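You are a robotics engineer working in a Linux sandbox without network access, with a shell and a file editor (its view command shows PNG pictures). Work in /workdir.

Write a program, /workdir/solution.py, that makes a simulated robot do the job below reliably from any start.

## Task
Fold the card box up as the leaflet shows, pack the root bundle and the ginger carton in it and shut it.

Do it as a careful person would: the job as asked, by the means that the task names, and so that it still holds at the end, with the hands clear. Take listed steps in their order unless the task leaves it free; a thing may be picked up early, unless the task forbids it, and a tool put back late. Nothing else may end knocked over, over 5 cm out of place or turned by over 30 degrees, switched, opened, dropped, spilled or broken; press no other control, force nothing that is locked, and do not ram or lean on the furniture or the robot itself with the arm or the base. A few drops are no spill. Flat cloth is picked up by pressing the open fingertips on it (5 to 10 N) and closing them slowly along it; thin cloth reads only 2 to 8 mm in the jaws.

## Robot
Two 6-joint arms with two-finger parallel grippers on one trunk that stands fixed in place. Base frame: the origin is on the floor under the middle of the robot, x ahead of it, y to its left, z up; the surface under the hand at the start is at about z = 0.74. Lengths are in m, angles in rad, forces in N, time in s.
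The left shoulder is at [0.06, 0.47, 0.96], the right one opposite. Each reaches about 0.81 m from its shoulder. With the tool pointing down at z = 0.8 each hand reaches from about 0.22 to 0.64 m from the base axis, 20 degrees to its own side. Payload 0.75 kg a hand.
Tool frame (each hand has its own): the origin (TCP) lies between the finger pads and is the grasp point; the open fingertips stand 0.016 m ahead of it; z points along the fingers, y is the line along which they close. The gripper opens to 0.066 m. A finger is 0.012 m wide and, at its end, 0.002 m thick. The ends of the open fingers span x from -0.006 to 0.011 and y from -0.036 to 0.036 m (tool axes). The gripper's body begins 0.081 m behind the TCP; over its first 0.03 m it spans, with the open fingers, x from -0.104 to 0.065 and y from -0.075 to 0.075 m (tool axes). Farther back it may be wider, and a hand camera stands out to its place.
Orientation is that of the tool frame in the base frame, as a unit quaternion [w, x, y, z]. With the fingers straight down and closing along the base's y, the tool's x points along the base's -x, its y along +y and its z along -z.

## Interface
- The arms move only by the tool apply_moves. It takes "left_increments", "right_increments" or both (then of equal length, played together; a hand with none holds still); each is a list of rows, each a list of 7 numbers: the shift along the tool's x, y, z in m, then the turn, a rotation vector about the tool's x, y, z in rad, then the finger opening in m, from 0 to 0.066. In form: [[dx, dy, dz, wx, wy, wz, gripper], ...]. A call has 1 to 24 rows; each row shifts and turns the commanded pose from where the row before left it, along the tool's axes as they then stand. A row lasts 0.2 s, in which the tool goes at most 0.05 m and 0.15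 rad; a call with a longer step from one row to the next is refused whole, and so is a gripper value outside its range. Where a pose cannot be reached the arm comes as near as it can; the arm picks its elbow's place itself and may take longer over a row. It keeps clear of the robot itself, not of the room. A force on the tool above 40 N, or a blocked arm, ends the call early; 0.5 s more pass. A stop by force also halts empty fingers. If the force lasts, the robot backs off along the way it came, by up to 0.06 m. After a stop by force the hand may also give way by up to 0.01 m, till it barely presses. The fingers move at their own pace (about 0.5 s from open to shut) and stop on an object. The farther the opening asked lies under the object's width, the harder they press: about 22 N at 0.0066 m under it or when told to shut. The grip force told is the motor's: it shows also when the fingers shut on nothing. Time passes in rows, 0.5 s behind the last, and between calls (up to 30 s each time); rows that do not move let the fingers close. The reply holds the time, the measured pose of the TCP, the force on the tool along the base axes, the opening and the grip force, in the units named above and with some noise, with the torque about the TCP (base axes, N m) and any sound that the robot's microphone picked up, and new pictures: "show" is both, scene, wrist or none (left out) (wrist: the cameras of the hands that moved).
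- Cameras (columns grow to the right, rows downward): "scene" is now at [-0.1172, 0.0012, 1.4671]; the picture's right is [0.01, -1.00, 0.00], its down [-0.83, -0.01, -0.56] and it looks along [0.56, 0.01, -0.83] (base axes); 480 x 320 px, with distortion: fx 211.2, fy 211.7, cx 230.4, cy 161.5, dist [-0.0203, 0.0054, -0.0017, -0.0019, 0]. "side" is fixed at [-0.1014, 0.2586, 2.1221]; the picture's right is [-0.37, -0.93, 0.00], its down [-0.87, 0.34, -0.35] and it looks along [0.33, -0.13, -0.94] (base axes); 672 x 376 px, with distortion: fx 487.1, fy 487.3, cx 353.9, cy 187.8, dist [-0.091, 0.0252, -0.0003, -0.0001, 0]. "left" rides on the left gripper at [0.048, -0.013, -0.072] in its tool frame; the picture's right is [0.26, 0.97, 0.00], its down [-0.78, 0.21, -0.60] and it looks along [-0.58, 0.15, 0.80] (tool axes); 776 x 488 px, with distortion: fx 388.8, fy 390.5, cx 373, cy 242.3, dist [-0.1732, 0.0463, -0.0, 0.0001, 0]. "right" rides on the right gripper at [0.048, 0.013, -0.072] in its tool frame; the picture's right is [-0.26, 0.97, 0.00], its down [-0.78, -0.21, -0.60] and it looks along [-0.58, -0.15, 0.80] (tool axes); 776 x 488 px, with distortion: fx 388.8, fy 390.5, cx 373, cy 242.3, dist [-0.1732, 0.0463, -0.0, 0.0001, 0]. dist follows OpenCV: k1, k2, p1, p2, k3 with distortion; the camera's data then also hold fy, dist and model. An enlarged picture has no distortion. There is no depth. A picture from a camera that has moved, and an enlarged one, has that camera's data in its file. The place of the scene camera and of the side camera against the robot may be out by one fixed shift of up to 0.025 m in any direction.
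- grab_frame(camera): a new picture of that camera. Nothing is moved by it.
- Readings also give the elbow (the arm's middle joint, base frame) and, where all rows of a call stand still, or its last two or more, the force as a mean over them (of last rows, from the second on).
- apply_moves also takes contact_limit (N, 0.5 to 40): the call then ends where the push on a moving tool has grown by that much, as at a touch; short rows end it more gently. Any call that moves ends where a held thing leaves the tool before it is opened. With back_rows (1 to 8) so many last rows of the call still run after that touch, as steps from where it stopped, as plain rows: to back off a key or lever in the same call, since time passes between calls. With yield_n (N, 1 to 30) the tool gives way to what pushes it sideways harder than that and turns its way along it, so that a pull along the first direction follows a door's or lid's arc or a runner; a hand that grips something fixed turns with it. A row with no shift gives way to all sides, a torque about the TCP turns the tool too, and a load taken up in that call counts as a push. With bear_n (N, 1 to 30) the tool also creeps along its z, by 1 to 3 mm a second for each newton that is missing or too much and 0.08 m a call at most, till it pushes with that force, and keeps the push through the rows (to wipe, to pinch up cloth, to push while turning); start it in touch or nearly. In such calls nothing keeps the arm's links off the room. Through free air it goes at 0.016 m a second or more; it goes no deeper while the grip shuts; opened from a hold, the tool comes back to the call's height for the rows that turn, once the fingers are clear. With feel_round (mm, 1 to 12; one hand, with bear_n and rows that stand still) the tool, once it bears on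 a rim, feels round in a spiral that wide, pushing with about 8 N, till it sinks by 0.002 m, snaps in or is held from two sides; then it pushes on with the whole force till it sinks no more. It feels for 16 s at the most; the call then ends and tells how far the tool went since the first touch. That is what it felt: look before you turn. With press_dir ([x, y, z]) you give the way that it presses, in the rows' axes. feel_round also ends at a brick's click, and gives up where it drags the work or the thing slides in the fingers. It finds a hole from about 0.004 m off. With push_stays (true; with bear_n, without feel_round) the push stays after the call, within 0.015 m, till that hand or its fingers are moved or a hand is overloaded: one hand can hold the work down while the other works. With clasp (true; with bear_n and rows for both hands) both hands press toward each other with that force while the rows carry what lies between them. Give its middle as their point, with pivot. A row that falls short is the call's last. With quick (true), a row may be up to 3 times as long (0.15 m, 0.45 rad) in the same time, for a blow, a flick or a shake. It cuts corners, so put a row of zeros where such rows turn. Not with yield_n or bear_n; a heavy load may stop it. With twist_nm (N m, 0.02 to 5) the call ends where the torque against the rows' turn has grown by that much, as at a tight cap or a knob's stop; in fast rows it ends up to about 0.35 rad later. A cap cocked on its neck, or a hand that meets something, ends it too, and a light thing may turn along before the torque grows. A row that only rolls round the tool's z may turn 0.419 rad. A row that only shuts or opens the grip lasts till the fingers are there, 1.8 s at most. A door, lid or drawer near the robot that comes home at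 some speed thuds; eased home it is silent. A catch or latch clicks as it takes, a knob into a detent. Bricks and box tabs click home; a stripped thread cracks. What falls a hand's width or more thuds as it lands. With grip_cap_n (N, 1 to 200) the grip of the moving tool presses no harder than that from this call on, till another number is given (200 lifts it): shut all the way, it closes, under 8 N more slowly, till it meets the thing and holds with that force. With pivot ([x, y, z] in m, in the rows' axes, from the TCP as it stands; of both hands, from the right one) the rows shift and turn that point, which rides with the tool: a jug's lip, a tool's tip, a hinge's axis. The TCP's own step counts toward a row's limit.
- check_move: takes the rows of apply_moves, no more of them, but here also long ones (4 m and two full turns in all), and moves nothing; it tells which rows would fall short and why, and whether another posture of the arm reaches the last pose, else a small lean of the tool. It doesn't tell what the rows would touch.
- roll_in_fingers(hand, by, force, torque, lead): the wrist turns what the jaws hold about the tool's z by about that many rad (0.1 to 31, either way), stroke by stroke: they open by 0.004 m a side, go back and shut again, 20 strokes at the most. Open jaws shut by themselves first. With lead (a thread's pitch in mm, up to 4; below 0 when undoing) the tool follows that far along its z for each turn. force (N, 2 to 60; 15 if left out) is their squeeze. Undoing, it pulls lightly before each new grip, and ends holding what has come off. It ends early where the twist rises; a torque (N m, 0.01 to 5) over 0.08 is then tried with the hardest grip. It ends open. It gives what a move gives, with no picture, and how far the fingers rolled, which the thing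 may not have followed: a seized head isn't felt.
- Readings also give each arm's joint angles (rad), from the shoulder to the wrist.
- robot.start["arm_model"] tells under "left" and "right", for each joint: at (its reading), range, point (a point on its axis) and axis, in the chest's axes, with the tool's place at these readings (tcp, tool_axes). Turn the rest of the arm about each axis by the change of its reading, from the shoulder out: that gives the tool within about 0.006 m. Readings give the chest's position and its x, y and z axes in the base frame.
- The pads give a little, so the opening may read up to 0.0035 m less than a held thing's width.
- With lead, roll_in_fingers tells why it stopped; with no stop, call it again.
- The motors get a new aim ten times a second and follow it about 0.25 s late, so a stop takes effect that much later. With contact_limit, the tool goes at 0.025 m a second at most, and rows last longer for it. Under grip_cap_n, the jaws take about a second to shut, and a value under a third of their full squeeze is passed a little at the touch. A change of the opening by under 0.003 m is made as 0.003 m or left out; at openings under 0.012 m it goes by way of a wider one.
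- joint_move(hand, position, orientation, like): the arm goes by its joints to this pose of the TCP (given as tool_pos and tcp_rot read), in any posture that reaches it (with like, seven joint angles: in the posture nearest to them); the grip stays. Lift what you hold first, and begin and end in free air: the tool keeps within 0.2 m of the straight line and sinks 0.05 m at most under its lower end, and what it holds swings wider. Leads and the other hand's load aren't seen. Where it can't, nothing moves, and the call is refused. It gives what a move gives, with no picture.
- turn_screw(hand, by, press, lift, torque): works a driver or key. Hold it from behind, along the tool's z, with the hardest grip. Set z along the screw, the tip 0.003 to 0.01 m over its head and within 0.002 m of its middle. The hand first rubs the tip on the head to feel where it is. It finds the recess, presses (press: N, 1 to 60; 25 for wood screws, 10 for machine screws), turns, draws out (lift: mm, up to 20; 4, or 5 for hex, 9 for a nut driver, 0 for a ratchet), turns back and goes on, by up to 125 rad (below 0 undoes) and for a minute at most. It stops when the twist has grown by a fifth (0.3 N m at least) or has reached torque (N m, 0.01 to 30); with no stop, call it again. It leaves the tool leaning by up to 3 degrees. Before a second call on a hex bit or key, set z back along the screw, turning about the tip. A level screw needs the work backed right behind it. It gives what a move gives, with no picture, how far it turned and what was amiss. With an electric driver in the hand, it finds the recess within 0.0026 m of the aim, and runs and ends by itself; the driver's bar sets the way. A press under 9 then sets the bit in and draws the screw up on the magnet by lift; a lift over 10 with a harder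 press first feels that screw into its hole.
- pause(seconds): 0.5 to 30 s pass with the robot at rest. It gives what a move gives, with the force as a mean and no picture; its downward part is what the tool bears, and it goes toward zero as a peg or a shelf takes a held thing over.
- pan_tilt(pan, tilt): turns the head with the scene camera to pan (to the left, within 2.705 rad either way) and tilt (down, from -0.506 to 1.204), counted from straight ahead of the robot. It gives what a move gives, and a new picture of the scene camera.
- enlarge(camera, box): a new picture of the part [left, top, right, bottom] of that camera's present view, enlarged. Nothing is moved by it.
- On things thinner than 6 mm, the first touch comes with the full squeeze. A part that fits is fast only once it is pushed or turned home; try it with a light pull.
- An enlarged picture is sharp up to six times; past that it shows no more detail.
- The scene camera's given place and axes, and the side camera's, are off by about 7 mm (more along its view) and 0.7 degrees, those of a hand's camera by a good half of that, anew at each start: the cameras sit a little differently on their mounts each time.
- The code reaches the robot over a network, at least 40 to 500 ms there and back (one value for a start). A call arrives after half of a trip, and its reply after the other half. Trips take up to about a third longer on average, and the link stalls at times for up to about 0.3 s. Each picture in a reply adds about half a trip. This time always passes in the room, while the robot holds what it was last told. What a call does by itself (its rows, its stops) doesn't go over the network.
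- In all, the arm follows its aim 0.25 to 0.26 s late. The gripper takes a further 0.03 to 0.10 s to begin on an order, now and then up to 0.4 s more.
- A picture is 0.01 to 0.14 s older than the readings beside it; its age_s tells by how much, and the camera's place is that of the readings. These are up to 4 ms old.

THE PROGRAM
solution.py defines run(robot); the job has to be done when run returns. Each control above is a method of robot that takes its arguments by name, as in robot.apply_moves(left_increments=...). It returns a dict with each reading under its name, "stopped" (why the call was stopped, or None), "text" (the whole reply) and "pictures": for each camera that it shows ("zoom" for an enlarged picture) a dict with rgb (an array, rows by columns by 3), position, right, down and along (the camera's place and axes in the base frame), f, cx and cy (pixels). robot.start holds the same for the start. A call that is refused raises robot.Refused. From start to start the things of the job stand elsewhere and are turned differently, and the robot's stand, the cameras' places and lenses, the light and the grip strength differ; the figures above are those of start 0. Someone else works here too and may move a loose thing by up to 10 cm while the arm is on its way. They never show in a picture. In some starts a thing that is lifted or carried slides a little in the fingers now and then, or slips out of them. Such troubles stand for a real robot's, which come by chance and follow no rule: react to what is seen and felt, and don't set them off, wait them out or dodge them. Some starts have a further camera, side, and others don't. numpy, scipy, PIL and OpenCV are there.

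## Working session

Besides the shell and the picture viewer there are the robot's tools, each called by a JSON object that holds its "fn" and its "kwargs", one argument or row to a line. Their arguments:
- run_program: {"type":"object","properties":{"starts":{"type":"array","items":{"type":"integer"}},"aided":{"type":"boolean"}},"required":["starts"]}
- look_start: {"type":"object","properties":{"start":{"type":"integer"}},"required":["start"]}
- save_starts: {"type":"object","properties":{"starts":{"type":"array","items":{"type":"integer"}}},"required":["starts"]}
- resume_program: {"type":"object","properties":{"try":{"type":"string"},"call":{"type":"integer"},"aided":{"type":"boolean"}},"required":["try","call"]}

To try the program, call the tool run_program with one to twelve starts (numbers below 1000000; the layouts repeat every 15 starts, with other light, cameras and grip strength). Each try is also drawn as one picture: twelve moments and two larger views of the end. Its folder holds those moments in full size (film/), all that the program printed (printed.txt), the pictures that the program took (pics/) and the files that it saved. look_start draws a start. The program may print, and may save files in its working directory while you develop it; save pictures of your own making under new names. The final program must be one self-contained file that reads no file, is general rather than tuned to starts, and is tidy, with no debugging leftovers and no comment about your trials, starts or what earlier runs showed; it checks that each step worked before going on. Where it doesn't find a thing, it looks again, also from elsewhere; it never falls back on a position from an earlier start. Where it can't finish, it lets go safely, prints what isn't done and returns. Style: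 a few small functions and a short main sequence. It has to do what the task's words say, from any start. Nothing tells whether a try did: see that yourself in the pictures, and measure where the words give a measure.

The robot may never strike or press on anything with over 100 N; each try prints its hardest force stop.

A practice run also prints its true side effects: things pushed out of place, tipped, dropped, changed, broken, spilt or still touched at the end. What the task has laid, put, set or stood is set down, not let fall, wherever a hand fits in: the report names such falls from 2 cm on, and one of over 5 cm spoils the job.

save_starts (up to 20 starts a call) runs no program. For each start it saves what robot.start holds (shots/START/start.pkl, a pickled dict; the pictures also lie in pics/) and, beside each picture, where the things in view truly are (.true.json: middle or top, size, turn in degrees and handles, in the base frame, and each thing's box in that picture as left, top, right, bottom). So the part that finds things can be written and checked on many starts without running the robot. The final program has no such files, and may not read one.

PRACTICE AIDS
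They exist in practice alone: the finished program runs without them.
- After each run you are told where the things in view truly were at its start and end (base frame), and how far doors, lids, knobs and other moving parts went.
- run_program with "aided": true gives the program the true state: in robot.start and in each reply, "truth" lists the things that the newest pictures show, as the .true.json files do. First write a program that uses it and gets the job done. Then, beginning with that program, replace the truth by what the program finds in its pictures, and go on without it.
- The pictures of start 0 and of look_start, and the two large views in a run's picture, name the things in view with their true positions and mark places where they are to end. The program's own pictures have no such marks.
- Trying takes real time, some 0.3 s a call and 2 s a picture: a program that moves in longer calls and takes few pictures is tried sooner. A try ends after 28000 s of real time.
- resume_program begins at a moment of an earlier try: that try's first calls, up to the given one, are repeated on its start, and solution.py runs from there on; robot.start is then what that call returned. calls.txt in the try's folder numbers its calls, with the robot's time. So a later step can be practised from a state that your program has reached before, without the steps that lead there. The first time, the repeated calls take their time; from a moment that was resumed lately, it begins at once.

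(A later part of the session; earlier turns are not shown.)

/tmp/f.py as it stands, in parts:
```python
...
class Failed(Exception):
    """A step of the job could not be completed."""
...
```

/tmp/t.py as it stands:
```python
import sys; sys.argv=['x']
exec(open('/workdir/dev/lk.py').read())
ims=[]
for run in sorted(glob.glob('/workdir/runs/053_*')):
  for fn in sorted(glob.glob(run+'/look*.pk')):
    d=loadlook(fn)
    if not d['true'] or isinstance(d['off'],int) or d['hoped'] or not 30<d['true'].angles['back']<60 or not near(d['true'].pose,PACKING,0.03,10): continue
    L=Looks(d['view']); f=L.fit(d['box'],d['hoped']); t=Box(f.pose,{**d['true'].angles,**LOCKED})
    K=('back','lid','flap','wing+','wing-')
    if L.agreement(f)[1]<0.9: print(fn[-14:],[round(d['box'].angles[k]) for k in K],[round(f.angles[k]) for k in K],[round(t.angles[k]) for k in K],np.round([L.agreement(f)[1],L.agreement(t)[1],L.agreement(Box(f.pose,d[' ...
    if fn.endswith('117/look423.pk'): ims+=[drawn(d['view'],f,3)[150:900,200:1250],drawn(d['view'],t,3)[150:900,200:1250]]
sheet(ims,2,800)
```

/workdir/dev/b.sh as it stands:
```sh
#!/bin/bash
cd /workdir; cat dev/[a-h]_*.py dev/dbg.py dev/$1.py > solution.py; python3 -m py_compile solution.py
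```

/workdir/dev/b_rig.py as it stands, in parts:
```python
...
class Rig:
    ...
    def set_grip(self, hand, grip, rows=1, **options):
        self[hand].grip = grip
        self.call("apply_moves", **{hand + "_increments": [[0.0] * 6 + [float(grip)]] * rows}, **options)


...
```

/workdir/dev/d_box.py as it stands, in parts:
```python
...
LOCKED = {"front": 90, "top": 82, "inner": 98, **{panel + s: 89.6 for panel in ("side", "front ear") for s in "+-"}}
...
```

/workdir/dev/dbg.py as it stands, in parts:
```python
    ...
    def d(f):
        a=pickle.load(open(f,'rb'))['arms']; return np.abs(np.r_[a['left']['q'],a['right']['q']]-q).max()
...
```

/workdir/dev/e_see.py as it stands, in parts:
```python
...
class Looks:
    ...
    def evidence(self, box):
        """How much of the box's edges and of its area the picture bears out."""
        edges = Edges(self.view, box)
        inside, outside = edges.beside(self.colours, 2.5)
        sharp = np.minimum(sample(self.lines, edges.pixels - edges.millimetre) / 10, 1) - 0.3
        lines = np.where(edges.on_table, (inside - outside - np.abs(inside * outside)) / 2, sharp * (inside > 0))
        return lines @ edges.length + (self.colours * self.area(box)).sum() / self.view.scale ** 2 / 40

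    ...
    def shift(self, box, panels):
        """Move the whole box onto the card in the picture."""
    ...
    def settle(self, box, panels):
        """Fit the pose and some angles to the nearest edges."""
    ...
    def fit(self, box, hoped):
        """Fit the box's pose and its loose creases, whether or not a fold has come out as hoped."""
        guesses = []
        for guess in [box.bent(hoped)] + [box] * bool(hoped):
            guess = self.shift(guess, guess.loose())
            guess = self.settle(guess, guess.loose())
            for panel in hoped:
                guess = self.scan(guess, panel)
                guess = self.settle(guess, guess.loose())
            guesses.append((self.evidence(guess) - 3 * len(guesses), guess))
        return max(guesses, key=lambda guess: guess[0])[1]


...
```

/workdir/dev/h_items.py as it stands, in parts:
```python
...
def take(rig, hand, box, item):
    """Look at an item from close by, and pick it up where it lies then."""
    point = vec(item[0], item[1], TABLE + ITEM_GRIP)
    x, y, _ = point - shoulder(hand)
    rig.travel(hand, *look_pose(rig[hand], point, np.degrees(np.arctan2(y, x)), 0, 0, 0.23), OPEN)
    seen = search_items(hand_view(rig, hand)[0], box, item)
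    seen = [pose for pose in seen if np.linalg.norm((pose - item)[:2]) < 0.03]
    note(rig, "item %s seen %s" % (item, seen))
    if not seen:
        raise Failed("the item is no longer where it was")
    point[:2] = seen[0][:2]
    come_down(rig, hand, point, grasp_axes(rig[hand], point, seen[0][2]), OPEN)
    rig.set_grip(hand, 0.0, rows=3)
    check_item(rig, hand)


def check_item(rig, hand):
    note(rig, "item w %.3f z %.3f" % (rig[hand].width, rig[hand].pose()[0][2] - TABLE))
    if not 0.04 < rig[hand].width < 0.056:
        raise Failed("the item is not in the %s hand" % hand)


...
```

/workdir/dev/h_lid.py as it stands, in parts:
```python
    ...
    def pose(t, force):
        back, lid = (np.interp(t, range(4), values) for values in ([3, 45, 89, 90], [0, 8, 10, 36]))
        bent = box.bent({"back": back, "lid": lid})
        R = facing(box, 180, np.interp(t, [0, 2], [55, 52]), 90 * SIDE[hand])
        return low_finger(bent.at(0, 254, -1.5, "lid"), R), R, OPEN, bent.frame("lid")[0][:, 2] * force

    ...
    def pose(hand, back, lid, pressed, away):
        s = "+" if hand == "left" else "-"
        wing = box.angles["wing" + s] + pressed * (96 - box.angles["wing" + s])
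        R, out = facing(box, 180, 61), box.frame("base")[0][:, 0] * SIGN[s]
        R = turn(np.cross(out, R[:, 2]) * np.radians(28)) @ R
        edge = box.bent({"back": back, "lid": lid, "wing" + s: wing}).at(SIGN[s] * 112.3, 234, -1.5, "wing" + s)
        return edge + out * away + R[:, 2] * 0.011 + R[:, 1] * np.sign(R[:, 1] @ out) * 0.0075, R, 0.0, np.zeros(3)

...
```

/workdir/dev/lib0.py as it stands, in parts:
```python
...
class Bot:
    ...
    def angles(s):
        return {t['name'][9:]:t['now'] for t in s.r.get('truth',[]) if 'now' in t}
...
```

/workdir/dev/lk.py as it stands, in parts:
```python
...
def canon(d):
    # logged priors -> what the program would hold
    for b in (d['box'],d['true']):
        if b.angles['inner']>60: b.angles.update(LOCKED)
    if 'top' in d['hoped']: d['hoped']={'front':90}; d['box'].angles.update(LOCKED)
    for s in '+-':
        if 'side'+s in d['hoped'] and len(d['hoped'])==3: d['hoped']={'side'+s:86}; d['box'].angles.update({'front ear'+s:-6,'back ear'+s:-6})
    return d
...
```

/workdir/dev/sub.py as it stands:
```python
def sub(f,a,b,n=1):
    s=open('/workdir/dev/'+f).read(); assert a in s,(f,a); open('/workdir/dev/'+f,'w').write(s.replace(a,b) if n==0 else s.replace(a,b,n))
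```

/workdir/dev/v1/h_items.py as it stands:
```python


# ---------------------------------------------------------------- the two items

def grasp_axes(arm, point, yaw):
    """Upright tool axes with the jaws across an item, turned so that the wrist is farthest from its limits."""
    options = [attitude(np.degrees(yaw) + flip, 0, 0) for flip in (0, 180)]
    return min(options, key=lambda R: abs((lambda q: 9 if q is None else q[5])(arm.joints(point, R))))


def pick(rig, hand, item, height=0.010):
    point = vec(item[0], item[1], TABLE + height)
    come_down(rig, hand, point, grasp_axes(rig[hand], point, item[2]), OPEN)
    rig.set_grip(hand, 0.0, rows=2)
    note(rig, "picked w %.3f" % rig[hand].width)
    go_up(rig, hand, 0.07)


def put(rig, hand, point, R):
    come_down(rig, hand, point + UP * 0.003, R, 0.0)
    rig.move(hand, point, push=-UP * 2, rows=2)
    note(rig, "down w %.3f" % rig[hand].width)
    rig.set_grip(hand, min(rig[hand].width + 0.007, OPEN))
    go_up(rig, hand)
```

View /tmp/a.png

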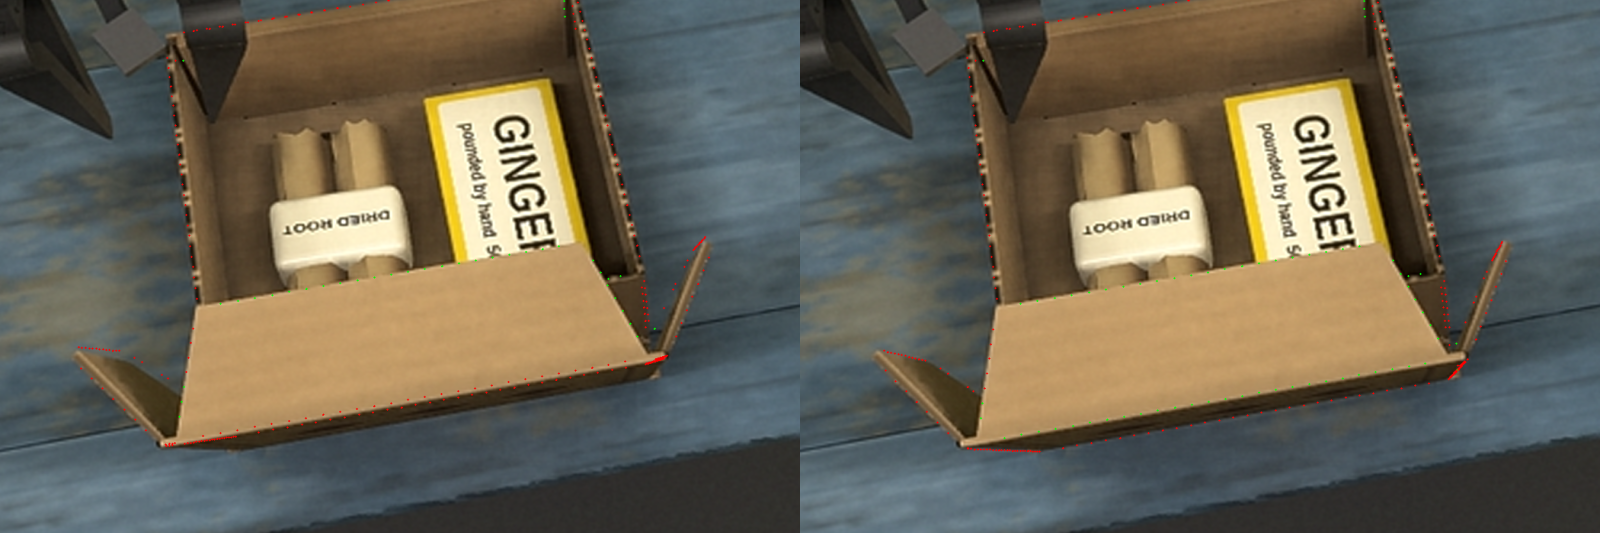

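```bash
cd /workdir/dev; python3 - <<'E'
from sub import sub
sub('e_see.py','''        """Fit the box's pose and its loose creases, whether or not a fold has come out as hoped."""
        guesses = []
''','''        """Fit the box's pose and its loose creases, whether they have come out as hoped or stayed as they were."""
        guesses = [] if hoped else [self.settle(self.shift(box, []), [])]
''')
sub('e_see.py','''            guesses.append((self.evidence(guess) - 3 * len(guesses), guess))
        return max(guesses, key=lambda guess: guess[0])[1]
''','''            guesses.append(guess)
        return guesses[np.argmax([self.evidence(guess) - 3 * rank for rank, guess in enumerate(guesses)])]
''')
sub('h_items.py','''    rig.set_grip(hand, 0.0, rows=3)
    check_item(rig, hand)
''','''    if rig[hand].pose()[0][2] > point[2] + 0.0055:
        raise Failed("a finger has come down on the item")
    rig.set_grip(hand, 0.0, rows=3)
    check_item(rig, hand)
''')
sub('lk.py',"    if 'top' in d['hoped']: d['hoped']={'front':90}; d['box'].angles.update(LOCKED)\n","")
E
python3 /tmp/t.py; (OMP_NUM_THREADS=1 python3 lk.py '053_start11[1-7]' n > /tmp/o1.txt 2>&1 &); OMP_NUM_THREADS=1 python3 lk.py '053_start10[2-8]' p > /tmp/o2.txt 2>&1; sleep 45; grep -v "'flap': (10" /tmp/o1.txt /tmp/o2.txt | cut -c1-210
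```

```text
103/look406.pk [52, 7, 108, 52, 50] [52, 7, 108, 52, 50] [45, 17, 104, 54, 54] [0.88 1.   0.88]
114/look387.pk [52, 8, 102, 52, 50] [52, 8, 102, 52, 50] [45, 17, 101, 58, 54] [0.71 1.   0.71]
114/look405.pk [51, 10, 104, 53, 51] [49, 11, 102, 54, 51] [44, 17, 101, 58, 54] [0.84 1.   0.72]
117/look423.pk [53, 7, 104, 55, 58] [53, 7, 104, 55, 58] [45, 17, 102, 56, 58] [0.79 1.   0.79]
117/look431.pk [50, 10, 104, 55, 56] [50, 10, 104, 55, 56] [45, 17, 102, 56, 58] [0.72 1.   0.72]
/tmp/o2.txt:053_start102 323 bring [ 3.8  0.7 -0.5] [0.61 1.  ] [] {}
/tmp/o2.txt:053_start103 357 survey [-0.2  0.6  0. ] [0.95 0.99] ['back'] {'wing+': (54, 65)}
/tmp/o2.txt:053_start103 358 survey [-0.2  0.6  0.1] [0.95 0.98] [] {'wing+': (54, 67)}
/tmp/o2.txt:053_start103 360 confirm [-0.1  0.5  0. ] [0.81 1.  ] [] {'wing+': (54, 67)}
/tmp/o2.txt:053_start103 406 survey [-0.3  0.7 -0.1] [0.93 0.88] [] {'lid': (17, 7)}
/tmp/o2.txt:053_start103 408 confirm [-0.2  0.9 -0. ] [0.85 0.69] [] {}
/tmp/o2.txt:053_start107 083 survey [ 2.2 -1.8 -0. ] [0.79 1.  ] [] {}
/tmp/o2.txt:053_start107 085 confirm [ 2.2 -1.7 -0. ] [0.72 1.  ] [] {}
/tmp/o2.txt:053_start108 408 bring [-0.2 -2.2 -0.2] [0.68 1.  ] [] {'back ear-': (90, 80)}
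/tmp/o2.txt:053_start108 413 survey [-0.5 -2.2 -0.1] [0.81 0.99] [] {'back ear-': (90, 81)}
/tmp/o2.txt:053_start108 418 confirm [-0.3 -2.3 -0.1] [0.74 0.99] [] {'back ear-': (90, 80)}
/tmp/o2.txt:202 mean [ 0.6687 -0.3629 -0.0233] sd [0.6273 0.9354 0.4167] max [3.8341 2.2993 1.1001] agree min [0.3739 0.695 ] s/look 0.66
```

```bash
cd /workdir/dev; sleep 30; grep -v "'flap': (10" /tmp/o1.txt | cut -c1-210; ./b.sh e0; cat e0.py
```

```text
(no output)
```

{"fn": "run_program", "kwargs": {
  "starts": [118,119,120,121,122,123,124,125,126,127,128,129],
  "aided": true
}}

```text
start 118: the program ran to its end; ended at 1047 s after 441 calls; force stops 0; side effects: none; picture: runs/057_start118/film.png
truly, at the start (base frame, m): card box middle [0.285, 0.094, 0.741], turned -97.0 degrees; root bundle middle [0.488, 0.332, 0.751], turned 52.0 degrees; card box inside top [0.287, 0.093, 0.743], turned -97.0 degrees; ginger carton middle [0.369, -0.083, 0.75], turned -7.0 degrees; card box left back ear middle [0.397, 0.181, 0.741], turned to 0.0 degrees (shut 90.0, open 0.0); card box left side middle [0.297, 0.194, 0.741], turned to -0.0 degrees (shut 90.0, open 0.0); card box right back ear middle [0.373, -0.018, 0.741], turned to 0.0 degrees (shut 90.0, open 0.0); card box right side middle [0.273, -0.006, 0.741], turned to -0.0 degrees (shut 90.0, open 0.0); card box left lid wing middle [0.494, 0.16, 0.741], turned to 0.0 degrees (shut 90.0, open 0.0); card box right lid wing middle [0.472, -0.02, 0.741], turned to 0.0 degrees (shut 90.0, open 0.0); card box left front ear middle [0.196, 0.206, 0.741], turned to -0.0 degrees (shut 90.0, open 0.0); card box back wall middle [0.385, 0.082, 0.741], turned to -0.0 degrees (shut 90.0, open 0.0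); card box right front ear middle [0.172, 0.006, 0.741], turned to -0.0 degrees (shut 90.0, open 0.0); card box lid middle [0.48, 0.07, 0.741], turned to 0.0 degrees (shut 90.0, open 0.0); card box front wall middle [0.185, 0.106, 0.741], turned to -0.0 degrees (shut 90.0, open 0.0); card box lid flap middle [0.57, 0.059, 0.741], turned to 0.0 degrees (shut 90.0, open 0.0)
truly, at the end (base frame, m): card box middle [0.431, -0.003, 0.741], turned 89.0 degrees; root bundle middle [0.425, 0.024, 0.754], turned 0.0 degrees; card box inside top [0.429, -0.003, 0.743], turned 89.0 degrees; ginger carton middle [0.421, -0.038, 0.753], turned -1.0 degrees
truly, parts that move: card box left back ear turns from 90 (shut) to 0 (open) degrees: 0 at the start, -12.2 to 150 on the way, 90 at the end; card box left side turns from 90 (shut) to 0 (open) degrees: -0 at the start, -0 to 140.4 on the way, 89.5 at the end; card box right back ear turns from 90 (shut) to 0 (open) degrees: 0 at the start, -22 to 148.3 on the way, 90 at the end; card box right side turns from 90 (shut) to 0 (open) degrees: -0 at the start, -0.2 to 144 on the way, 90.2 at the end; card box left lid wing turns from 90 (shut) to 0 (open) degrees: 0 at the start, 0 to 96.5 on the way, 87.8 at the end; card box right lid wing turns from 90 (shut) to 0 (open) degrees: 0 at the start, 0 to 108.9 on the way, 87.8 at the end; card box left front ear turns from 90 (shut) to 0 (open) degrees: -0 at the start, -12.3 to 150.8 on the way, 89.6 at the end; card box back wall turns from 90 (shut) to 0 (open) degrees: -0 at the start, -2.5 to 90.5 on the way, 90.5 at the end
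The box is folded, packed and shut.

start 119: the program ran to its end; ended at 1168 s after 472 calls; force stops 1, the hardest at 51 N; side effects: none; picture: runs/057_start119/film.png
truly, at the start (base frame, m): card box middle [0.401, 0.038, 0.741], turned 8.0 degrees; root bundle middle [0.316, 0.432, 0.751], turned -160.0 degrees; card box inside top [0.401, 0.039, 0.743], turned 8.0 degrees; ginger carton middle [0.449, -0.339, 0.75], turned -29.0 degrees; card box inner wall middle [0.423, -0.116, 0.741], turned to 0.0 degrees (shut 90.0, open 0.0); card box back wall middle [0.387, 0.137, 0.741], turned to -0.0 degrees (shut 90.0, open 0.0); card box wall top middle [0.419, -0.089, 0.741], turned to -0.0 degrees (shut 90.0, open 0.0); card box lid middle [0.374, 0.232, 0.741], turned to 0.0 degrees (shut 90.0, open 0.0); card box front wall middle [0.416, -0.062, 0.741], turned to -0.0 degrees (shut 90.0, open 0.0); card box left front ear middle [0.316, -0.078, 0.741], turned to -0.0 degrees (shut 90.0, open 0.0); card box left lid wing middle [0.284, 0.222, 0.741], turned to 0.0 degrees (shut 90.0, open 0.0); card box left back ear middle [0.288, 0.123, 0.741], turned to 0.0 degrees (shut 90.0, open 0.0); card box right lid wing middle [0.462, 0.248, 0.741], turned to 0.0 degrees (shut 90.0, open 0.0); card box right back ear middle [0.487, 0.151, 0.741], turned to 0.0 degrees (shut 90.0, open 0.0); card box lid flap middle [0.361, 0.322, 0.741], turned to 0.0 degrees (shut 90.0, open 0.0); card box right front ear middle [0.515, -0.049, 0.741], turned to -0.0 degrees (shut 90.0, open 0.0)
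truly, at the end (base frame, m): card box middle [0.435, 0.0, 0.741], turned 91.0 degrees; root bundle middle [0.431, 0.027, 0.754], turned 179.0 degrees; card box inside top [0.434, 0.0, 0.743], turned 91.0 degrees; ginger carton middle [0.429, -0.037, 0.753], turned 3.0 degrees; box leaflet middle [0.6, 0.38, 0.873], turned -81.0 degrees
truly, parts that move: card box inner wall turns from 90 (shut) to 0 (open) degrees: 0 at the start, 0 to 107.1 on the way, 97.4 at the end; card box back wall turns from 90 (shut) to 0 (open) degrees: -0 at the start, -2.6 to 90.5 on the way, 90.4 at the end; card box wall top turns from 90 (shut) to 0 (open) degrees: -0 at the start, -0.1 to 98.9 on the way, 81.7 at the end; card box lid turns from 90 (shut) to 0 (open) degrees: 0 at the start, -1.5 to 92.7 on the way, 92.7 at the end; card box front wall turns from 90 (shut) to 0 (open) degrees: -0 at the start, -0 to 90.9 on the way, 89.5 at the end; card box left front ear turns from 90 (shut) to 0 (open) degrees: -0 at the start, -17.1 to 151.3 on the way, 89.6 at the end; card box left lid wing turns from 90 (shut) to 0 (open) degrees: 0 at the start, -0.1 to 104.7 on the way, 87.8 at the end; card box left back ear turns from 90 (shut) to 0 (open) degrees: 0 at the start, -17.1 to 150.3 on the way, 89.9 at the end
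Trouble: stopped in row 6 (right hand): the force on the tool passed its limit at 51 N (the readings are from after the stop); the commanded pose is now the measured one
The box is folded, packed and shut.

start 120: the program ran to its end; ended at 375 s after 234 calls; force stops 0; side effects: none; picture: runs/057_start120/film.png
truly, at the start (base frame, m): card box middle [0.341, -0.044, 0.741], turned -34.0 degrees; root bundle middle [0.417, 0.337, 0.751], turned -37.0 degrees; card box inside top [0.342, -0.043, 0.743], turned -34.0 degrees; ginger carton middle [0.377, -0.327, 0.75], turned -145.0 degrees; card box right front ear middle [0.366, -0.186, 0.741], turned to -0.0 degrees (shut 90.0, open 0.0); card box wall top middle [0.269, -0.15, 0.741], turned to -0.0 degrees (shut 90.0, open 0.0); card box front wall middle [0.284, -0.128, 0.741], turned to -0.0 degrees (shut 90.0, open 0.0); card box left back ear middle [0.314, 0.095, 0.741], turned to 0.0 degrees (shut 90.0, open 0.0); card box inner wall middle [0.254, -0.173, 0.741], turned to 0.0 degrees (shut 90.0, open 0.0); card box left side middle [0.258, 0.012, 0.741], turned to -0.0 degrees (shut 90.0, open 0.0); card box right side middle [0.424, -0.101, 0.741], turned to -0.0 degrees (shut 90.0, open 0.0); card box back wall middle [0.397, 0.039, 0.741], turned to -0.0 degrees (shut 90.0, open 0.0); card box left lid wing middle [0.378, 0.171, 0.741], turned to 0.0 degrees (shut 90.0, open 0.0); card box left front ear middle [0.2, -0.073, 0.741], turned to -0.0 degrees (shut 90.0, open 0.0); card box lid middle [0.451, 0.118, 0.741], turned to 0.0 degrees (shut 90.0, open 0.0); card box right back ear middle [0.48, -0.018, 0.741], turned to 0.0 degrees (shut 90.0, open 0.0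)
truly, at the end (base frame, m): card box middle [0.33, -0.127, 0.742], turned -57.0 degrees; root bundle middle [0.339, 0.492, 0.751], turned -13.0 degrees; card box inside top [0.331, -0.126, 0.743], turned -57.0 degrees; ginger carton middle [0.343, -0.487, 0.75], turned -175.0 degrees; card box right front ear middle [0.299, -0.268, 0.742], turned to 0.0 degrees (shut 90.0, open 0.0); card box inner wall middle [0.2, -0.212, 0.742], turned to -0.0 degrees (shut 90.0, open 0.0); card box wall top middle [0.223, -0.198, 0.742], turned to 0.0 degrees (shut 90.0, open 0.0); card box right side middle [0.385, -0.211, 0.742], turned to 0.0 degrees (shut 90.0, open 0.0); card box front wall middle [0.246, -0.183, 0.742], turned to 0.0 degrees (shut 90.0, open 0.0)
truly, parts that move: card box right front ear turns from 90 (shut) to 0 (open) degrees: -0 at the start, -0 to -0 on the way, 0 at the end; card box wall top turns from 90 (shut) to 0 (open) degrees: -0 at the start, -0 to -0 on the way, 0 at the end; card box front wall turns from 90 (shut) to 0 (open) degrees: -0 at the start, -0 to -0 on the way, 0 at the end; card box left back ear turns from 90 (shut) to 0 (open) degrees: 0 at the start, 0 to 0 on the way, 0 at the end; card box inner wall turns from 90 (shut) to 0 (open) degrees: 0 at the start, 0 to 0 on the way, -0 at the end; card box left side turns from 90 (shut) to 0 (open) degrees: -0 at the start, -0 to 0.1 on the way, 0.1 at the end; card box right side turns from 90 (shut) to 0 (open) degrees: -0 at the start, -0 to -0 on the way, 0 at the end; card box back wall turns from 90 (shut) to 0 (open) degrees: -0 at the start, -0 to -0 on the way, -0 at the end
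Trouble: the box is no longer where it was
Trouble: the box is no longer where it was
Trouble: the box is no longer where it was
Trouble: the box is no longer where it was
Trouble: the box is no longer where it was
Trouble: the box is no longer where it was
Trouble: the box is no longer where it was
Trouble: the box is no longer where it was
Trouble: the box is no longer where it was
Trouble: the box is no longer where it was
Trouble: the box is no longer where it was
Trouble: the box is no longer where it was
Trouble: the box is no longer where it was
Trouble: the box is no longer where it was
Trouble: the box is no longer where it was
Trouble: the box is no longer where it was
Trouble: the box is no longer where it was
Trouble: the box is no longer where it was
Stopped: the blank could not be brought to the work place. Not done: lay the flat box ready; fold the sides up; fold the ears in; roll the front wall over; fold the lid's wings and flap; fold the back

start 121: the program ran to its end; ended at 1055 s after 450 calls; force stops 0; side effects: none; picture: runs/057_start121/film.png
truly, at the start (base frame, m): card box middle [0.344, -0.172, 0.741], turned -18.0 degrees; root bundle middle [0.353, 0.226, 0.751], turned -121.0 degrees; card box inside top [0.345, -0.171, 0.743], turned -18.0 degrees; ginger carton middle [0.346, -0.404, 0.75], turned 20.0 degrees; card box inner wall middle [0.296, -0.32, 0.741], turned to 0.0 degrees (shut 90.0, open 0.0); card box wall top middle [0.304, -0.294, 0.741], turned to -0.0 degrees (shut 90.0, open 0.0); card box front wall middle [0.313, -0.268, 0.741], turned to -0.0 degrees (shut 90.0, open 0.0); card box right front ear middle [0.408, -0.301, 0.741], turned to -0.0 degrees (shut 90.0, open 0.0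); card box left back ear middle [0.28, -0.046, 0.741], turned to 0.0 degrees (shut 90.0, open 0.0); card box left lid wing middle [0.321, 0.045, 0.741], turned to 0.0 degrees (shut 90.0, open 0.0); card box left front ear middle [0.217, -0.238, 0.741], turned to -0.0 degrees (shut 90.0, open 0.0); card box right side middle [0.44, -0.204, 0.741], turned to -0.0 degrees (shut 90.0, open 0.0); card box back wall middle [0.376, -0.077, 0.741], turned to -0.0 degrees (shut 90.0, open 0.0); card box lid middle [0.405, 0.014, 0.741], turned to 0.0 degrees (shut 90.0, open 0.0); card box left side middle [0.249, -0.141, 0.741], turned to -0.0 degrees (shut 90.0, open 0.0); card box lid flap middle [0.434, 0.1, 0.741], turned to 0.0 degrees (shut 90.0, open 0.0)
truly, at the end (base frame, m): card box middle [0.445, 0.0, 0.741], turned 90.0 degrees; root bundle middle [0.442, 0.028, 0.754], turned -2.0 degrees; card box inside top [0.443, 0.0, 0.743], turned 90.0 degrees; ginger carton middle [0.438, -0.035, 0.753], turned 0.0 degrees
truly, parts that move: card box inner wall turns from 90 (shut) to 0 (open) degrees: 0 at the start, 0 to 100.6 on the way, 97.6 at the end; card box wall top turns from 90 (shut) to 0 (open) degrees: -0 at the start, -0 to 98.7 on the way, 81.5 at the end; card box front wall turns from 90 (shut) to 0 (open) degrees: -0 at the start, -0 to 90.8 on the way, 89.5 at the end; card box right front ear turns from 90 (shut) to 0 (open) degrees: -0 at the start, -19.4 to 151.5 on the way, 89.6 at the end; card box left back ear turns from 90 (shut) to 0 (open) degrees: 0 at the start, -11.8 to 147.2 on the way, 90 at the end; card box left lid wing turns from 90 (shut) to 0 (open) degrees: 0 at the start, -0.1 to 96.8 on the way, 87.8 at the end; card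 box left front ear turns from 90 (shut) to 0 (open) degrees: -0 at the start, -11.8 to 151.3 on the way, 89.6 at the end; card box right side turns from 90 (shut) to 0 (open) degrees: -0 at the start, -0 to 143 on the way, 89.5 at the end
The box is folded, packed and shut.

start 122: the program ran to its end; ended at 1183 s after 471 calls; force stops 0; side effects: none; picture: runs/057_start122/film.png
truly, at the start (base frame, m): card box middle [0.499, 0.013, 0.741], turned 9.0 degrees; root bundle middle [0.47, 0.422, 0.751], turned -89.0 degrees; card box inside top [0.499, 0.015, 0.743], turned 9.0 degrees; ginger carton middle [0.331, -0.305, 0.75], turned 144.0 degrees; card box left lid wing middle [0.377, 0.195, 0.741], turned to 0.0 degrees (shut 90.0, open 0.0); card box left front ear middle [0.416, -0.104, 0.741], turned to -0.0 degrees (shut 90.0, open 0.0); card box left side middle [0.4, -0.003, 0.741], turned to -0.0 degrees (shut 90.0, open 0.0); card box lid middle [0.467, 0.207, 0.741], turned to 0.0 degrees (shut 90.0, open 0.0); card box lid flap middle [0.452, 0.296, 0.741], turned to 0.0 degrees (shut 90.0, open 0.0); card box left back ear middle [0.383, 0.096, 0.741], turned to 0.0 degrees (shut 90.0, open 0.0); card box front wall middle [0.515, -0.086, 0.741], turned to -0.0 degrees (shut 90.0, open 0.0); card box back wall middle [0.482, 0.112, 0.741], turned to -0.0 degrees (shut 90.0, open 0.0); card box wall top middle [0.52, -0.113, 0.741], turned to -0.0 degrees (shut 90.0, open 0.0); card box inner wall middle [0.524, -0.14, 0.741], turned to 0.0 degrees (shut 90.0, open 0.0); card box right lid wing middle [0.556, 0.224, 0.741], turned to 0.0 degrees (shut 90.0, open 0.0); card box right back ear middle [0.582, 0.128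, 0.741], turned to 0.0 degrees (shut 90.0, open 0.0)
truly, at the end (base frame, m): card box middle [0.443, 0.001, 0.741], turned 90.0 degrees; root bundle middle [0.442, 0.027, 0.754], turned 0.0 degrees; card box inside top [0.441, 0.001, 0.743], turned 90.0 degrees; ginger carton middle [0.436, -0.033, 0.753], turned -180.0 degrees
truly, parts that move: card box left lid wing turns from 90 (shut) to 0 (open) degrees: 0 at the start, -0.1 to 107.3 on the way, 87.8 at the end; card box left front ear turns from 90 (shut) to 0 (open) degrees: -0 at the start, -18.7 to 146.7 on the way, 89.6 at the end; card box left side turns from 90 (shut) to 0 (open) degrees: -0 at the start, -0 to 142.7 on the way, 89.5 at the end; card box lid turns from 90 (shut) to 0 (open) degrees: 0 at the start, -0.5 to 92.7 on the way, 92.7 at the end; card box lid flap turns from 90 (shut) to 0 (open) degrees: 0 at the start, 0 to 172 on the way, 103.4 at the end; card box left back ear turns from 90 (shut) to 0 (open) degrees: 0 at the start, -18.6 to 147.8 on the way, 90 at the end; card box front wall turns from 90 (shut) to 0 (open) degrees: -0 at the start, -0 to 90.8 on the way, 89.5 at the end; card box back wall turns from 90 (shut) to 0 (open) degrees: -0 at the start, -1.4 to 90.5 on the way, 90.5 at the end
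Trouble: a finger has come down on the item
The box is folded, packed and shut.

start 123: the program ran to its end; ended at 1056 s after 433 calls; force stops 0; side effects: none; picture: runs/057_start123/film.png
truly, at the start (base frame, m): card box middle [0.312, -0.006, 0.741], turned -72.0 degrees; root bundle middle [0.394, 0.244, 0.751], turned -130.0 degrees; card box inside top [0.313, -0.005, 0.743], turned -72.0 degrees; ginger carton middle [0.518, -0.225, 0.75], turned 176.0 degrees; card box right side middle [0.342, -0.101, 0.741], turned to -0.0 degrees (shut 90.0, open 0.0); card box right front ear middle [0.245, -0.133, 0.741], turned to -0.0 degrees (shut 90.0, open 0.0); card box right back ear middle [0.438, -0.071, 0.741], turned to 0.0 degrees (shut 90.0, open 0.0); card box front wall middle [0.216, -0.036, 0.741], turned to -0.0 degrees (shut 90.0, open 0.0); card box left back ear middle [0.376, 0.121, 0.741], turned to 0.0 degrees (shut 90.0, open 0.0); card box left side middle [0.281, 0.09, 0.741], turned to -0.0 degrees (shut 90.0, open 0.0); card box wall top middle [0.19, -0.045, 0.741], turned to -0.0 degrees (shut 90.0, open 0.0); card box inner wall middle [0.164, -0.053, 0.741], turned to 0.0 degrees (shut 90.0, open 0.0); card box back wall middle [0.407, 0.025, 0.741], turned to -0.0 degrees (shut 90.0, open 0.0); card box left lid wing middle [0.474, 0.141, 0.741], turned to 0.0 degrees (shut 90.0, open 0.0); card box left front ear middle [0.183, 0.059, 0.741], turned to -0.0 degrees (shut 90.0, open 0.0); card box right lid wing middle [0.529, -0.031, 0.741], turned to 0.0 degrees (shut 90.0, open 0.0)
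truly, at the end (base frame, m): card box middle [0.441, -0.001, 0.741], turned 90.0 degrees; root bundle middle [0.438, 0.025, 0.754], turned 179.0 degrees; card box inside top [0.439, -0.001, 0.743], turned 90.0 degrees; ginger carton middle [0.432, -0.036, 0.753], turned 179.0 degrees; box leaflet middle [0.654, 0.437, 0.873], turned -86.0 degrees
truly, parts that move: card box right side turns from 90 (shut) to 0 (open) degrees: -0 at the start, -0.1 to 142.9 on the way, 89.9 at the end; card box right front ear turns from 90 (shut) to 0 (open) degrees: -0 at the start, -19.2 to 149 on the way, 89.6 at the end; card box right back ear turns from 90 (shut) to 0 (open) degrees: 0 at the start, -19.2 to 148.5 on the way, 90 at the end; card box front wall turns from 90 (shut) to 0 (open) degrees: -0 at the start, -0.3 to 90.9 on the way, 89.5 at the end; card box left back ear turns from 90 (shut) to 0 (open) degrees: 0 at the start, -17 to 150.7 on the way, 90 at the end; card box left side turns from 90 (shut) to 0 (open) degrees: -0 at the start, -0 to 142.2 on the way, 89.5 at the end; card box wall top turns from 90 (shut) to 0 (open) degrees: -0 at the start, -0 to 98.8 on the way, 81.3 at the end; card box inner wall turns from 90 (shut) to 0 (open) degrees: 0 at the start, 0 to 109.3 on the way, 97.7 at the end
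The box is folded, packed and shut.

start 124: the program ran to its end; ended at 1124 s after 486 calls; force stops 0; side effects: none; picture: runs/057_start124/film.png
truly, at the start (base frame, m): card box middle [0.39, -0.046, 0.741], turned 149.0 degrees; root bundle middle [0.448, 0.329, 0.751], turned -25.0 degrees; card box inside top [0.39, -0.047, 0.743], turned 149.0 degrees; ginger carton middle [0.389, -0.373, 0.75], turned 39.0 degrees; card box left back ear middle [0.424, -0.184, 0.741], turned to 0.0 degrees (shut 90.0, open 0.0); card box left lid wing middle [0.364, -0.263, 0.741], turned to 0.0 degrees (shut 90.0, open 0.0); card box lid middle [0.289, -0.214, 0.741], turned to 0.0 degrees (shut 90.0, open 0.0); card box right front ear middle [0.358, 0.094, 0.741], turned to -0.0 degrees (shut 90.0, open 0.0); card box back wall middle [0.338, -0.132, 0.741], turned to -0.0 degrees (shut 90.0, open 0.0); card box left side middle [0.477, -0.098, 0.741], turned to -0.0 degrees (shut 90.0, open 0.0); card box right side middle [0.304, 0.006, 0.741], turned to -0.0 degrees (shut 90.0, open 0.0); card box front wall middle [0.443, 0.04, 0.741], turned to -0.0 degrees (shut 90.0, open 0.0); card box wall top middle [0.457, 0.064, 0.741], turned to -0.0 degrees (shut 90.0, open 0.0); card box inner wall middle [0.471, 0.087, 0.741], turned to 0.0 degrees (shut 90.0, open 0.0); card box lid flap middle [0.242, -0.291, 0.741], turned to 0.0 degrees (shut 90.0, open 0.0); card box right lid wing middle [0.21, -0.17, 0.741], turned to 0.0 degrees (shut 90.0, open 0.0)
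truly, at the end (base frame, m): card box middle [0.445, -0.007, 0.741], turned 89.0 degrees; root bundle middle [0.438, 0.02, 0.754], turned -3.0 degrees; card box inside top [0.444, -0.007, 0.743], turned 89.0 degrees; ginger carton middle [0.435, -0.044, 0.753], turned 2.0 degrees
truly, parts that move: card box left back ear turns from 90 (shut) to 0 (open) degrees: 0 at the start, -17.8 to 148.9 on the way, 90 at the end; card box left lid wing turns from 90 (shut) to 0 (open) degrees: 0 at the start, 0 to 101.2 on the way, 87.8 at the end; card box lid turns from 90 (shut) to 0 (open) degrees: 0 at the start, -1.3 to 92.6 on the way, 92.6 at the end; card box right front ear turns from 90 (shut) to 0 (open) degrees: -0 at the start, -27.7 to 147 on the way, 89.6 at the end; card box back wall turns from 90 (shut) to 0 (open) degrees: -0 at the start, -2.3 to 90.5 on the way, 90.5 at the end; card box left side turns from 90 (shut) to 0 (open) degrees: -0 at the start, -0 to 142.5 on the way, 89.5 at the end; card box right side turns from 90 (shut) to 0 (open) degrees: -0 at the start, -0.1 to 146 on the way, 90 at the end; card box front wall turns from 90 (shut) to 0 (open) degrees: -0 at the start, -0.9 to 90.7 on the way, 89.5 at the end
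The box is folded, packed and shut.

start 125: the program ran to its end; ended at 1194 s after 465 calls; force stops 0; side effects: none; picture: runs/057_start125/film.png
truly, at the start (base frame, m): card box middle [0.347, 0.075, 0.741], turned -6.0 degrees; root bundle middle [0.423, 0.53, 0.751], turned -148.0 degrees; card box inside top [0.347, 0.077, 0.743], turned -6.0 degrees; ginger carton middle [0.361, -0.216, 0.75], turned -127.0 degrees; card box wall top middle [0.335, -0.053, 0.741], turned to -0.0 degrees (shut 90.0, open 0.0); card box front wall middle [0.337, -0.025, 0.741], turned to -0.0 degrees (shut 90.0, open 0.0); card box inner wall middle [0.332, -0.08, 0.741], turned to 0.0 degrees (shut 90.0, open 0.0); card box right front ear middle [0.437, -0.037, 0.741], turned to -0.0 degrees (shut 90.0, open 0.0); card box left front ear middle [0.237, -0.017, 0.741], turned to -0.0 degrees (shut 90.0, open 0.0); card box right side middle [0.448, 0.065, 0.741], turned to -0.0 degrees (shut 90.0, open 0.0); card box left side middle [0.247, 0.085, 0.741], turned to -0.0 degrees (shut 90.0, open 0.0); card box lid flap middle [0.376, 0.361, 0.741], turned to 0.0 degrees (shut 90.0, open 0.0); card box right lid wing middle [0.457, 0.264, 0.741], turned to 0.0 degrees (shut 90.0, open 0.0); card box lid middle [0.367, 0.27, 0.741], turned to 0.0 degrees (shut 90.0, open 0.0); card box back wall middle [0.357, 0.175, 0.741], turned to -0.0 degrees (shut 90.0, open 0.0); card box right back ear middle [0.457, 0.165, 0.741], turned to 0.0 degrees (shut 90.0, open 0.0)
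truly, at the end (base frame, m): card box middle [0.441, 0.002, 0.741], turned 90.0 degrees; root bundle middle [0.437, 0.029, 0.754], turned -1.0 degrees; card box inside top [0.439, 0.002, 0.743], turned 90.0 degrees; ginger carton middle [0.435, -0.033, 0.753], turned -180.0 degrees
truly, parts that move: card box wall top turns from 90 (shut) to 0 (open) degrees: -0 at the start, -0.4 to 98.5 on the way, 81.4 at the end; card box front wall turns from 90 (shut) to 0 (open) degrees: -0 at the start, -0 to 90.8 on the way, 89.5 at the end; card box inner wall turns from 90 (shut) to 0 (open) degrees: 0 at the start, -0.6 to 110.2 on the way, 97.7 at the end; card box right front ear turns from 90 (shut) to 0 (open) degrees: -0 at the start, -16.8 to 148.9 on the way, 89.6 at the end; card box left front ear turns from 90 (shut) to 0 (open) degrees: -0 at the start, -20.4 to 151.3 on the way, 89.6 at the end; card box right side turns from 90 (shut) to 0 (open) degrees: -0 at the start, -0 to 142.1 on the way, 89.6 at the end; card box left side turns from 90 (shut) to 0 (open) degrees: -0 at the start, -0 to 143.4 on the way, 89.4 at the end; card box lid flap turns from 90 (shut) to 0 (open) degrees: 0 at the start, 0 to 172 on the way, 103.3 at the end
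Trouble: the item does not sit squarely in the fingers
The box is folded, packed and shut.

start 126: the program ran to its end; ended at 162 s after 94 calls; force stops 0; side effects: none; picture: runs/057_start126/film.png
truly, at the start (base frame, m): card box middle [0.327, 0.07, 0.741], turned -150.0 degrees; root bundle middle [0.342, 0.496, 0.751], turned -3.0 degrees; card box inside top [0.328, 0.068, 0.743], turned -150.0 degrees; ginger carton middle [0.462, -0.283, 0.75], turned 165.0 degrees; box leaflet middle [0.643, 0.408, 0.873], turned -93.0 degrees; card box right back ear middle [0.291, -0.067, 0.741], turned to 0.0 degrees (shut 90.0, open 0.0); card box right lid wing middle [0.349, -0.148, 0.741], turned to 0.0 degrees (shut 90.0, open 0.0); card box right side middle [0.24, 0.019, 0.741], turned to -0.0 degrees (shut 90.0, open 0.0); card box back wall middle [0.378, -0.017, 0.741], turned to -0.0 degrees (shut 90.0, open 0.0); card box lid middle [0.426, -0.1, 0.741], turned to 0.0 degrees (shut 90.0, open 0.0); card box left front ear middle [0.363, 0.209, 0.741], turned to -0.0 degrees (shut 90.0, open 0.0); card box right front ear middle [0.189, 0.108, 0.741], turned to -0.0 degrees (shut 90.0, open 0.0); card box left back ear middle [0.464, 0.033, 0.741], turned to 0.0 degrees (shut 90.0, open 0.0); card box lid flap middle [0.471, -0.179, 0.741], turned to 0.0 degrees (shut 90.0, open 0.0); card box left lid wing middle [0.505, -0.057, 0.741], turned to 0.0 degrees (shut 90.0, open 0.0); card box front wall middle [0.276, 0.157, 0.741], turned to -0.0 degrees (shut 90.0, open 0.0)
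truly, at the end (base frame, m): card box middle [0.327, 0.07, 0.741], turned -150.0 degrees; root bundle middle [0.342, 0.496, 0.751], turned -3.0 degrees; card box inside top [0.328, 0.068, 0.743], turned -150.0 degrees; ginger carton middle [0.462, -0.283, 0.75], turned 165.0 degrees; card box inner wall middle [0.249, 0.204, 0.741], turned to 0.0 degrees (shut 90.0, open 0.0); card box left front ear middle [0.363, 0.209, 0.741], turned to -0.0 degrees (shut 90.0, open 0.0); box leaflet middle [0.643, 0.408, 0.873], turned -93.0 degrees; card box wall top middle [0.263, 0.18, 0.741], turned to -0.0 degrees (shut 90.0, open 0.0)
truly, parts that move: card box right back ear turns from 90 (shut) to 0 (open) degrees: 0 at the start, 0 to 0 on the way, 0 at the end; card box right lid wing turns from 90 (shut) to 0 (open) degrees: 0 at the start, 0 to 0 on the way, 0 at the end; card box right side turns from 90 (shut) to 0 (open) degrees: -0 at the start, -0 to -0 on the way, -0 at the end; card box back wall turns from 90 (shut) to 0 (open) degrees: -0 at the start, -0 to -0 on the way, -0 at the end; card box lid turns from 90 (shut) to 0 (open) degrees: 0 at the start, 0 to 0 on the way, 0 at the end; card box left front ear turns from 90 (shut) to 0 (open) degrees: -0 at the start, -0 to -0 on the way, -0 at the end; card box right front ear turns from 90 (shut) to 0 (open) degrees: -0 at the start, -0 to -0 on the way, -0 at the end; card box left back ear turns from 90 (shut) to 0 (open) degrees: 0 at the start, 0 to 0 on the way, 0 at the end
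Trouble: the item is no longer where it was
Trouble: the item is no longer where it was
Trouble: the item is no longer where it was
Trouble: the item is no longer where it was
Trouble: the item is no longer where it was
Trouble: the item is no longer where it was
Trouble: the item is no longer where it was
Stopped: the items could not be put aside. Not done: put the two items aside; lay the flat box ready; fold the sides up; fold the ears in; roll the front wall over; fold the lid's wings and flap; fold

start 127: the program ran to its end; ended at 1182 s after 452 calls; force stops 0; side effects: none; picture: runs/057_start127/film.png
truly, at the start (base frame, m): card box middle [0.378, 0.09, 0.741], turned -145.0 degrees; root bundle middle [0.434, 0.338, 0.751], turned 115.0 degrees; card box inside top [0.379, 0.088, 0.743], turned -145.0 degrees; ginger carton middle [0.38, -0.385, 0.75], turned 174.0 degrees; card box right back ear middle [0.354, -0.05, 0.741], turned to 0.0 degrees (shut 90.0, open 0.0); card box right lid wing middle [0.42, -0.125, 0.741], turned to 0.0 degrees (shut 90.0, open 0.0); card box right side middle [0.296, 0.031, 0.741], turned to -0.0 degrees (shut 90.0, open 0.0); card box back wall middle [0.437, 0.007, 0.741], turned to -0.0 degrees (shut 90.0, open 0.0); card box lid middle [0.492, -0.071, 0.741], turned to 0.0 degrees (shut 90.0, open 0.0); card box front wall middle [0.32, 0.172, 0.741], turned to -0.0 degrees (shut 90.0, open 0.0); card box wall top middle [0.304, 0.194, 0.741], turned to -0.0 degrees (shut 90.0, open 0.0); card box inner wall middle [0.289, 0.216, 0.741], turned to 0.0 degrees (shut 90.0, open 0.0); card box lid flap middle [0.544, -0.145, 0.741], turned to 0.0 degrees (shut 90.0, open 0.0);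 card box right front ear middle [0.237, 0.115, 0.741], turned to -0.0 degrees (shut 90.0, open 0.0); card box left front ear middle [0.401, 0.231, 0.741], turned to -0.0 degrees (shut 90.0, open 0.0); card box left back ear middle [0.518, 0.066, 0.741], turned to 0.0 degrees (shut 90.0, open 0.0)
truly, at the end (base frame, m): card box middle [0.438, 0.004, 0.741], turned 92.0 degrees; root bundle middle [0.434, 0.032, 0.754], turned -179.0 degrees; card box inside top [0.436, 0.004, 0.743], turned 92.0 degrees; ginger carton middle [0.432, -0.033, 0.753], turned -176.0 degrees
truly, parts that move: card box right back ear turns from 90 (shut) to 0 (open) degrees: 0 at the start, -16.3 to 149.2 on the way, 89.9 at the end; card box right lid wing turns from 90 (shut) to 0 (open) degrees: 0 at the start, -0.1 to 108.7 on the way, 87.9 at the end; card box right side turns from 90 (shut) to 0 (open) degrees: -0 at the start, -0 to 141.9 on the way, 90.4 at the end; card box back wall turns from 90 (shut) to 0 (open) degrees: -0 at the start, -2.8 to 90.5 on the way, 90.4 at the end; card box lid turns from 90 (shut) to 0 (open) degrees: 0 at the start, -1.7 to 92.7 on the way, 92.7 at the end; card box front wall turns from 90 (shut) to 0 (open) degrees: -0 at the start, -0.1 to 91 on the way, 89.5 at the end; card box wall top turns from 90 (shut) to 0 (open) degrees: -0 at the start, -0 to 98.9 on the way, 80.7 at the end; card box inner wall turns from 90 (shut) to 0 (open) degrees: 0 at the start, 0 to 100.4 on the way, 98.4 at the end
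The box is folded, packed and shut.

start 128: the program ran to its end; ended at 986 s after 437 calls; force stops 0; side effects: none; picture: runs/057_start128/film.png
truly, at the start (base frame, m): card box middle [0.403, 0.006, 0.741], turned -164.0 degrees; root bundle middle [0.356, 0.323, 0.751], turned -51.0 degrees; card box inside top [0.403, 0.004, 0.743], turned -164.0 degrees; ginger carton middle [0.388, -0.432, 0.75], turned 76.0 degrees; card box right lid wing middle [0.371, -0.211, 0.741], turned to 0.0 degrees (shut 90.0, open 0.0); card box lid middle [0.457, -0.183, 0.741], turned to 0.0 degrees (shut 90.0, open 0.0); card box right back ear middle [0.334, -0.118, 0.741], turned to 0.0 degrees (shut 90.0, open 0.0); card box back wall middle [0.431, -0.091, 0.741], turned to -0.0 degrees (shut 90.0, open 0.0); card box lid flap middle [0.482, -0.27, 0.741], turned to 0.0 degrees (shut 90.0, open 0.0); card box left lid wing middle [0.545, -0.161, 0.741], turned to 0.0 degrees (shut 90.0, open 0.0); card box right side middle [0.306, -0.022, 0.741], turned to -0.0 degrees (shut 90.0, open 0.0); card box left back ear middle [0.527, -0.063, 0.741], turned to 0.0 degrees (shut 90.0, open 0.0); card box wall top middle [0.367, 0.129, 0.741], turned to -0.0 degrees (shut 90.0, open 0.0); card box inner wall middle [0.36, 0.155, 0.741], turned to 0.0 degrees (shut 90.0, open 0.0); card box front wall middle [0.375, 0.103, 0.741], turned to -0.0 degrees (shut 90.0, open 0.0); card box right front ear middle [0.278, 0.076, 0.741], turned to -0.0 degrees (shut 90.0, open 0.0)
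truly, at the end (base frame, m): card box middle [0.443, -0.001, 0.741], turned 90.0 degrees; root bundle middle [0.439, 0.028, 0.754], turned -2.0 degrees; card box inside top [0.442, -0.001, 0.743], turned 90.0 degrees; ginger carton middle [0.435, -0.037, 0.753], turned 3.0 degrees
truly, parts that move: card box right lid wing turns from 90 (shut) to 0 (open) degrees: 0 at the start, -0.1 to 106.5 on the way, 87.8 at the end; card box lid turns from 90 (shut) to 0 (open) degrees: 0 at the start, -0.5 to 92.7 on the way, 92.7 at the end; card box right back ear turns from 90 (shut) to 0 (open) degrees: 0 at the start, -23 to 150.6 on the way, 90 at the end; card box back wall turns from 90 (shut) to 0 (open) degrees: -0 at the start, -1.4 to 90.5 on the way, 90.5 at the end; card box lid flap turns from 90 (shut) to 0 (open) degrees: 0 at the start, 0 to 172 on the way, 103.2 at the end; card box left lid wing turns from 90 (shut) to 0 (open) degrees: 0 at the start, 0 to 98.1 on the way, 87.8 at the end; card box right side turns from 90 (shut) to 0 (open) degrees: -0 at the start, -0 to 144.3 on the way, 89.9 at the end; card box left back ear turns from 90 (shut) to 0 (open) degrees: 0 at the start, -14.1 to 150.6 on the way, 90 at the end
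The box is folded, packed and shut.

start 129: the program ran to its end; ended at 1177 s after 438 calls; force stops 0; side effects: none; picture: runs/057_start129/film.png
truly, at the start (base frame, m): card box middle [0.373, -0.105, 0.741], turned -125.0 degrees; root bundle middle [0.403, 0.124, 0.751], turned 165.0 degrees; card box inside top [0.375, -0.106, 0.743], turned -125.0 degrees; ginger carton middle [0.374, -0.375, 0.75], turned -88.0 degrees; card box wall top middle [0.269, -0.031, 0.741], turned to -0.0 degrees (shut 90.0, open 0.0); card box inner wall middle [0.247, -0.015, 0.741], turned to 0.0 degrees (shut 90.0, open 0.0); card box front wall middle [0.291, -0.047, 0.741], turned to -0.0 degrees (shut 90.0, open 0.0); card box right lid wing middle [0.483, -0.295, 0.741], turned to 0.0 degrees (shut 90.0, open 0.0); card box left front ear middle [0.348, 0.036, 0.741], turned to -0.0 degrees (shut 90.0, open 0.0); card box right back ear middle [0.397, -0.245, 0.741], turned to 0.0 degrees (shut 90.0, open 0.0); card box left side middle [0.432, -0.023, 0.741], turned to -0.0 degrees (shut 90.0, open 0.0); card box right front ear middle [0.232, -0.128, 0.741], turned to -0.0 degrees (shut 90.0, open 0.0); card box lid middle [0.533, -0.219, 0.741], turned to 0.0 degrees (shut 90.0, open 0.0); card box lid flap middle [0.607, -0.272, 0.741], turned to 0.0 degrees (shut 90.0, open 0.0); card box right side middle [0.315, -0.188, 0.741], turned to -0.0 degrees (shut 90.0, open 0.0); card box back wall middle [0.456, -0.164, 0.741], turned to -0.0 degrees (shut 90.0, open 0.0)
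truly, at the end (base frame, m): card box middle [0.439, -0.002, 0.741], turned 90.0 degrees; root bundle middle [0.434, 0.033, 0.754], turned 178.0 degrees; card box inside top [0.437, -0.002, 0.743], turned 90.0 degrees; ginger carton middle [0.434, -0.029, 0.753], turned -180.0 degrees
truly, parts that move: card box wall top turns from 90 (shut) to 0 (open) degrees: -0 at the start, -0 to 98.8 on the way, 81.3 at the end; card box inner wall turns from 90 (shut) to 0 (open) degrees: 0 at the start, 0 to 106.3 on the way, 97.7 at the end; card box front wall turns from 90 (shut) to 0 (open) degrees: -0 at the start, -0.3 to 90.9 on the way, 89.5 at the end; card box right lid wing turns from 90 (shut) to 0 (open) degrees: 0 at the start, 0 to 105.5 on the way, 87.7 at the end; card box left front ear turns from 90 (shut) to 0 (open) degrees: -0 at the start, -14.4 to 151.2 on the way, 89.6 at the end; card box right back ear turns from 90 (shut) to 0 (open) degrees: 0 at the start, -16.4 to 148.8 on the way, 90 at the end; card box left side turns from 90 (shut) to 0 (open) degrees: -0 at the start, -0.1 to 141.4 on the way, 89.4 at the end; card box right front ear turns from 90 (shut) to 0 (open) degrees: -0 at the start, -16.4 to 151.3 on the way, 89.6 at the end
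The box is folded, packed and shut.
```

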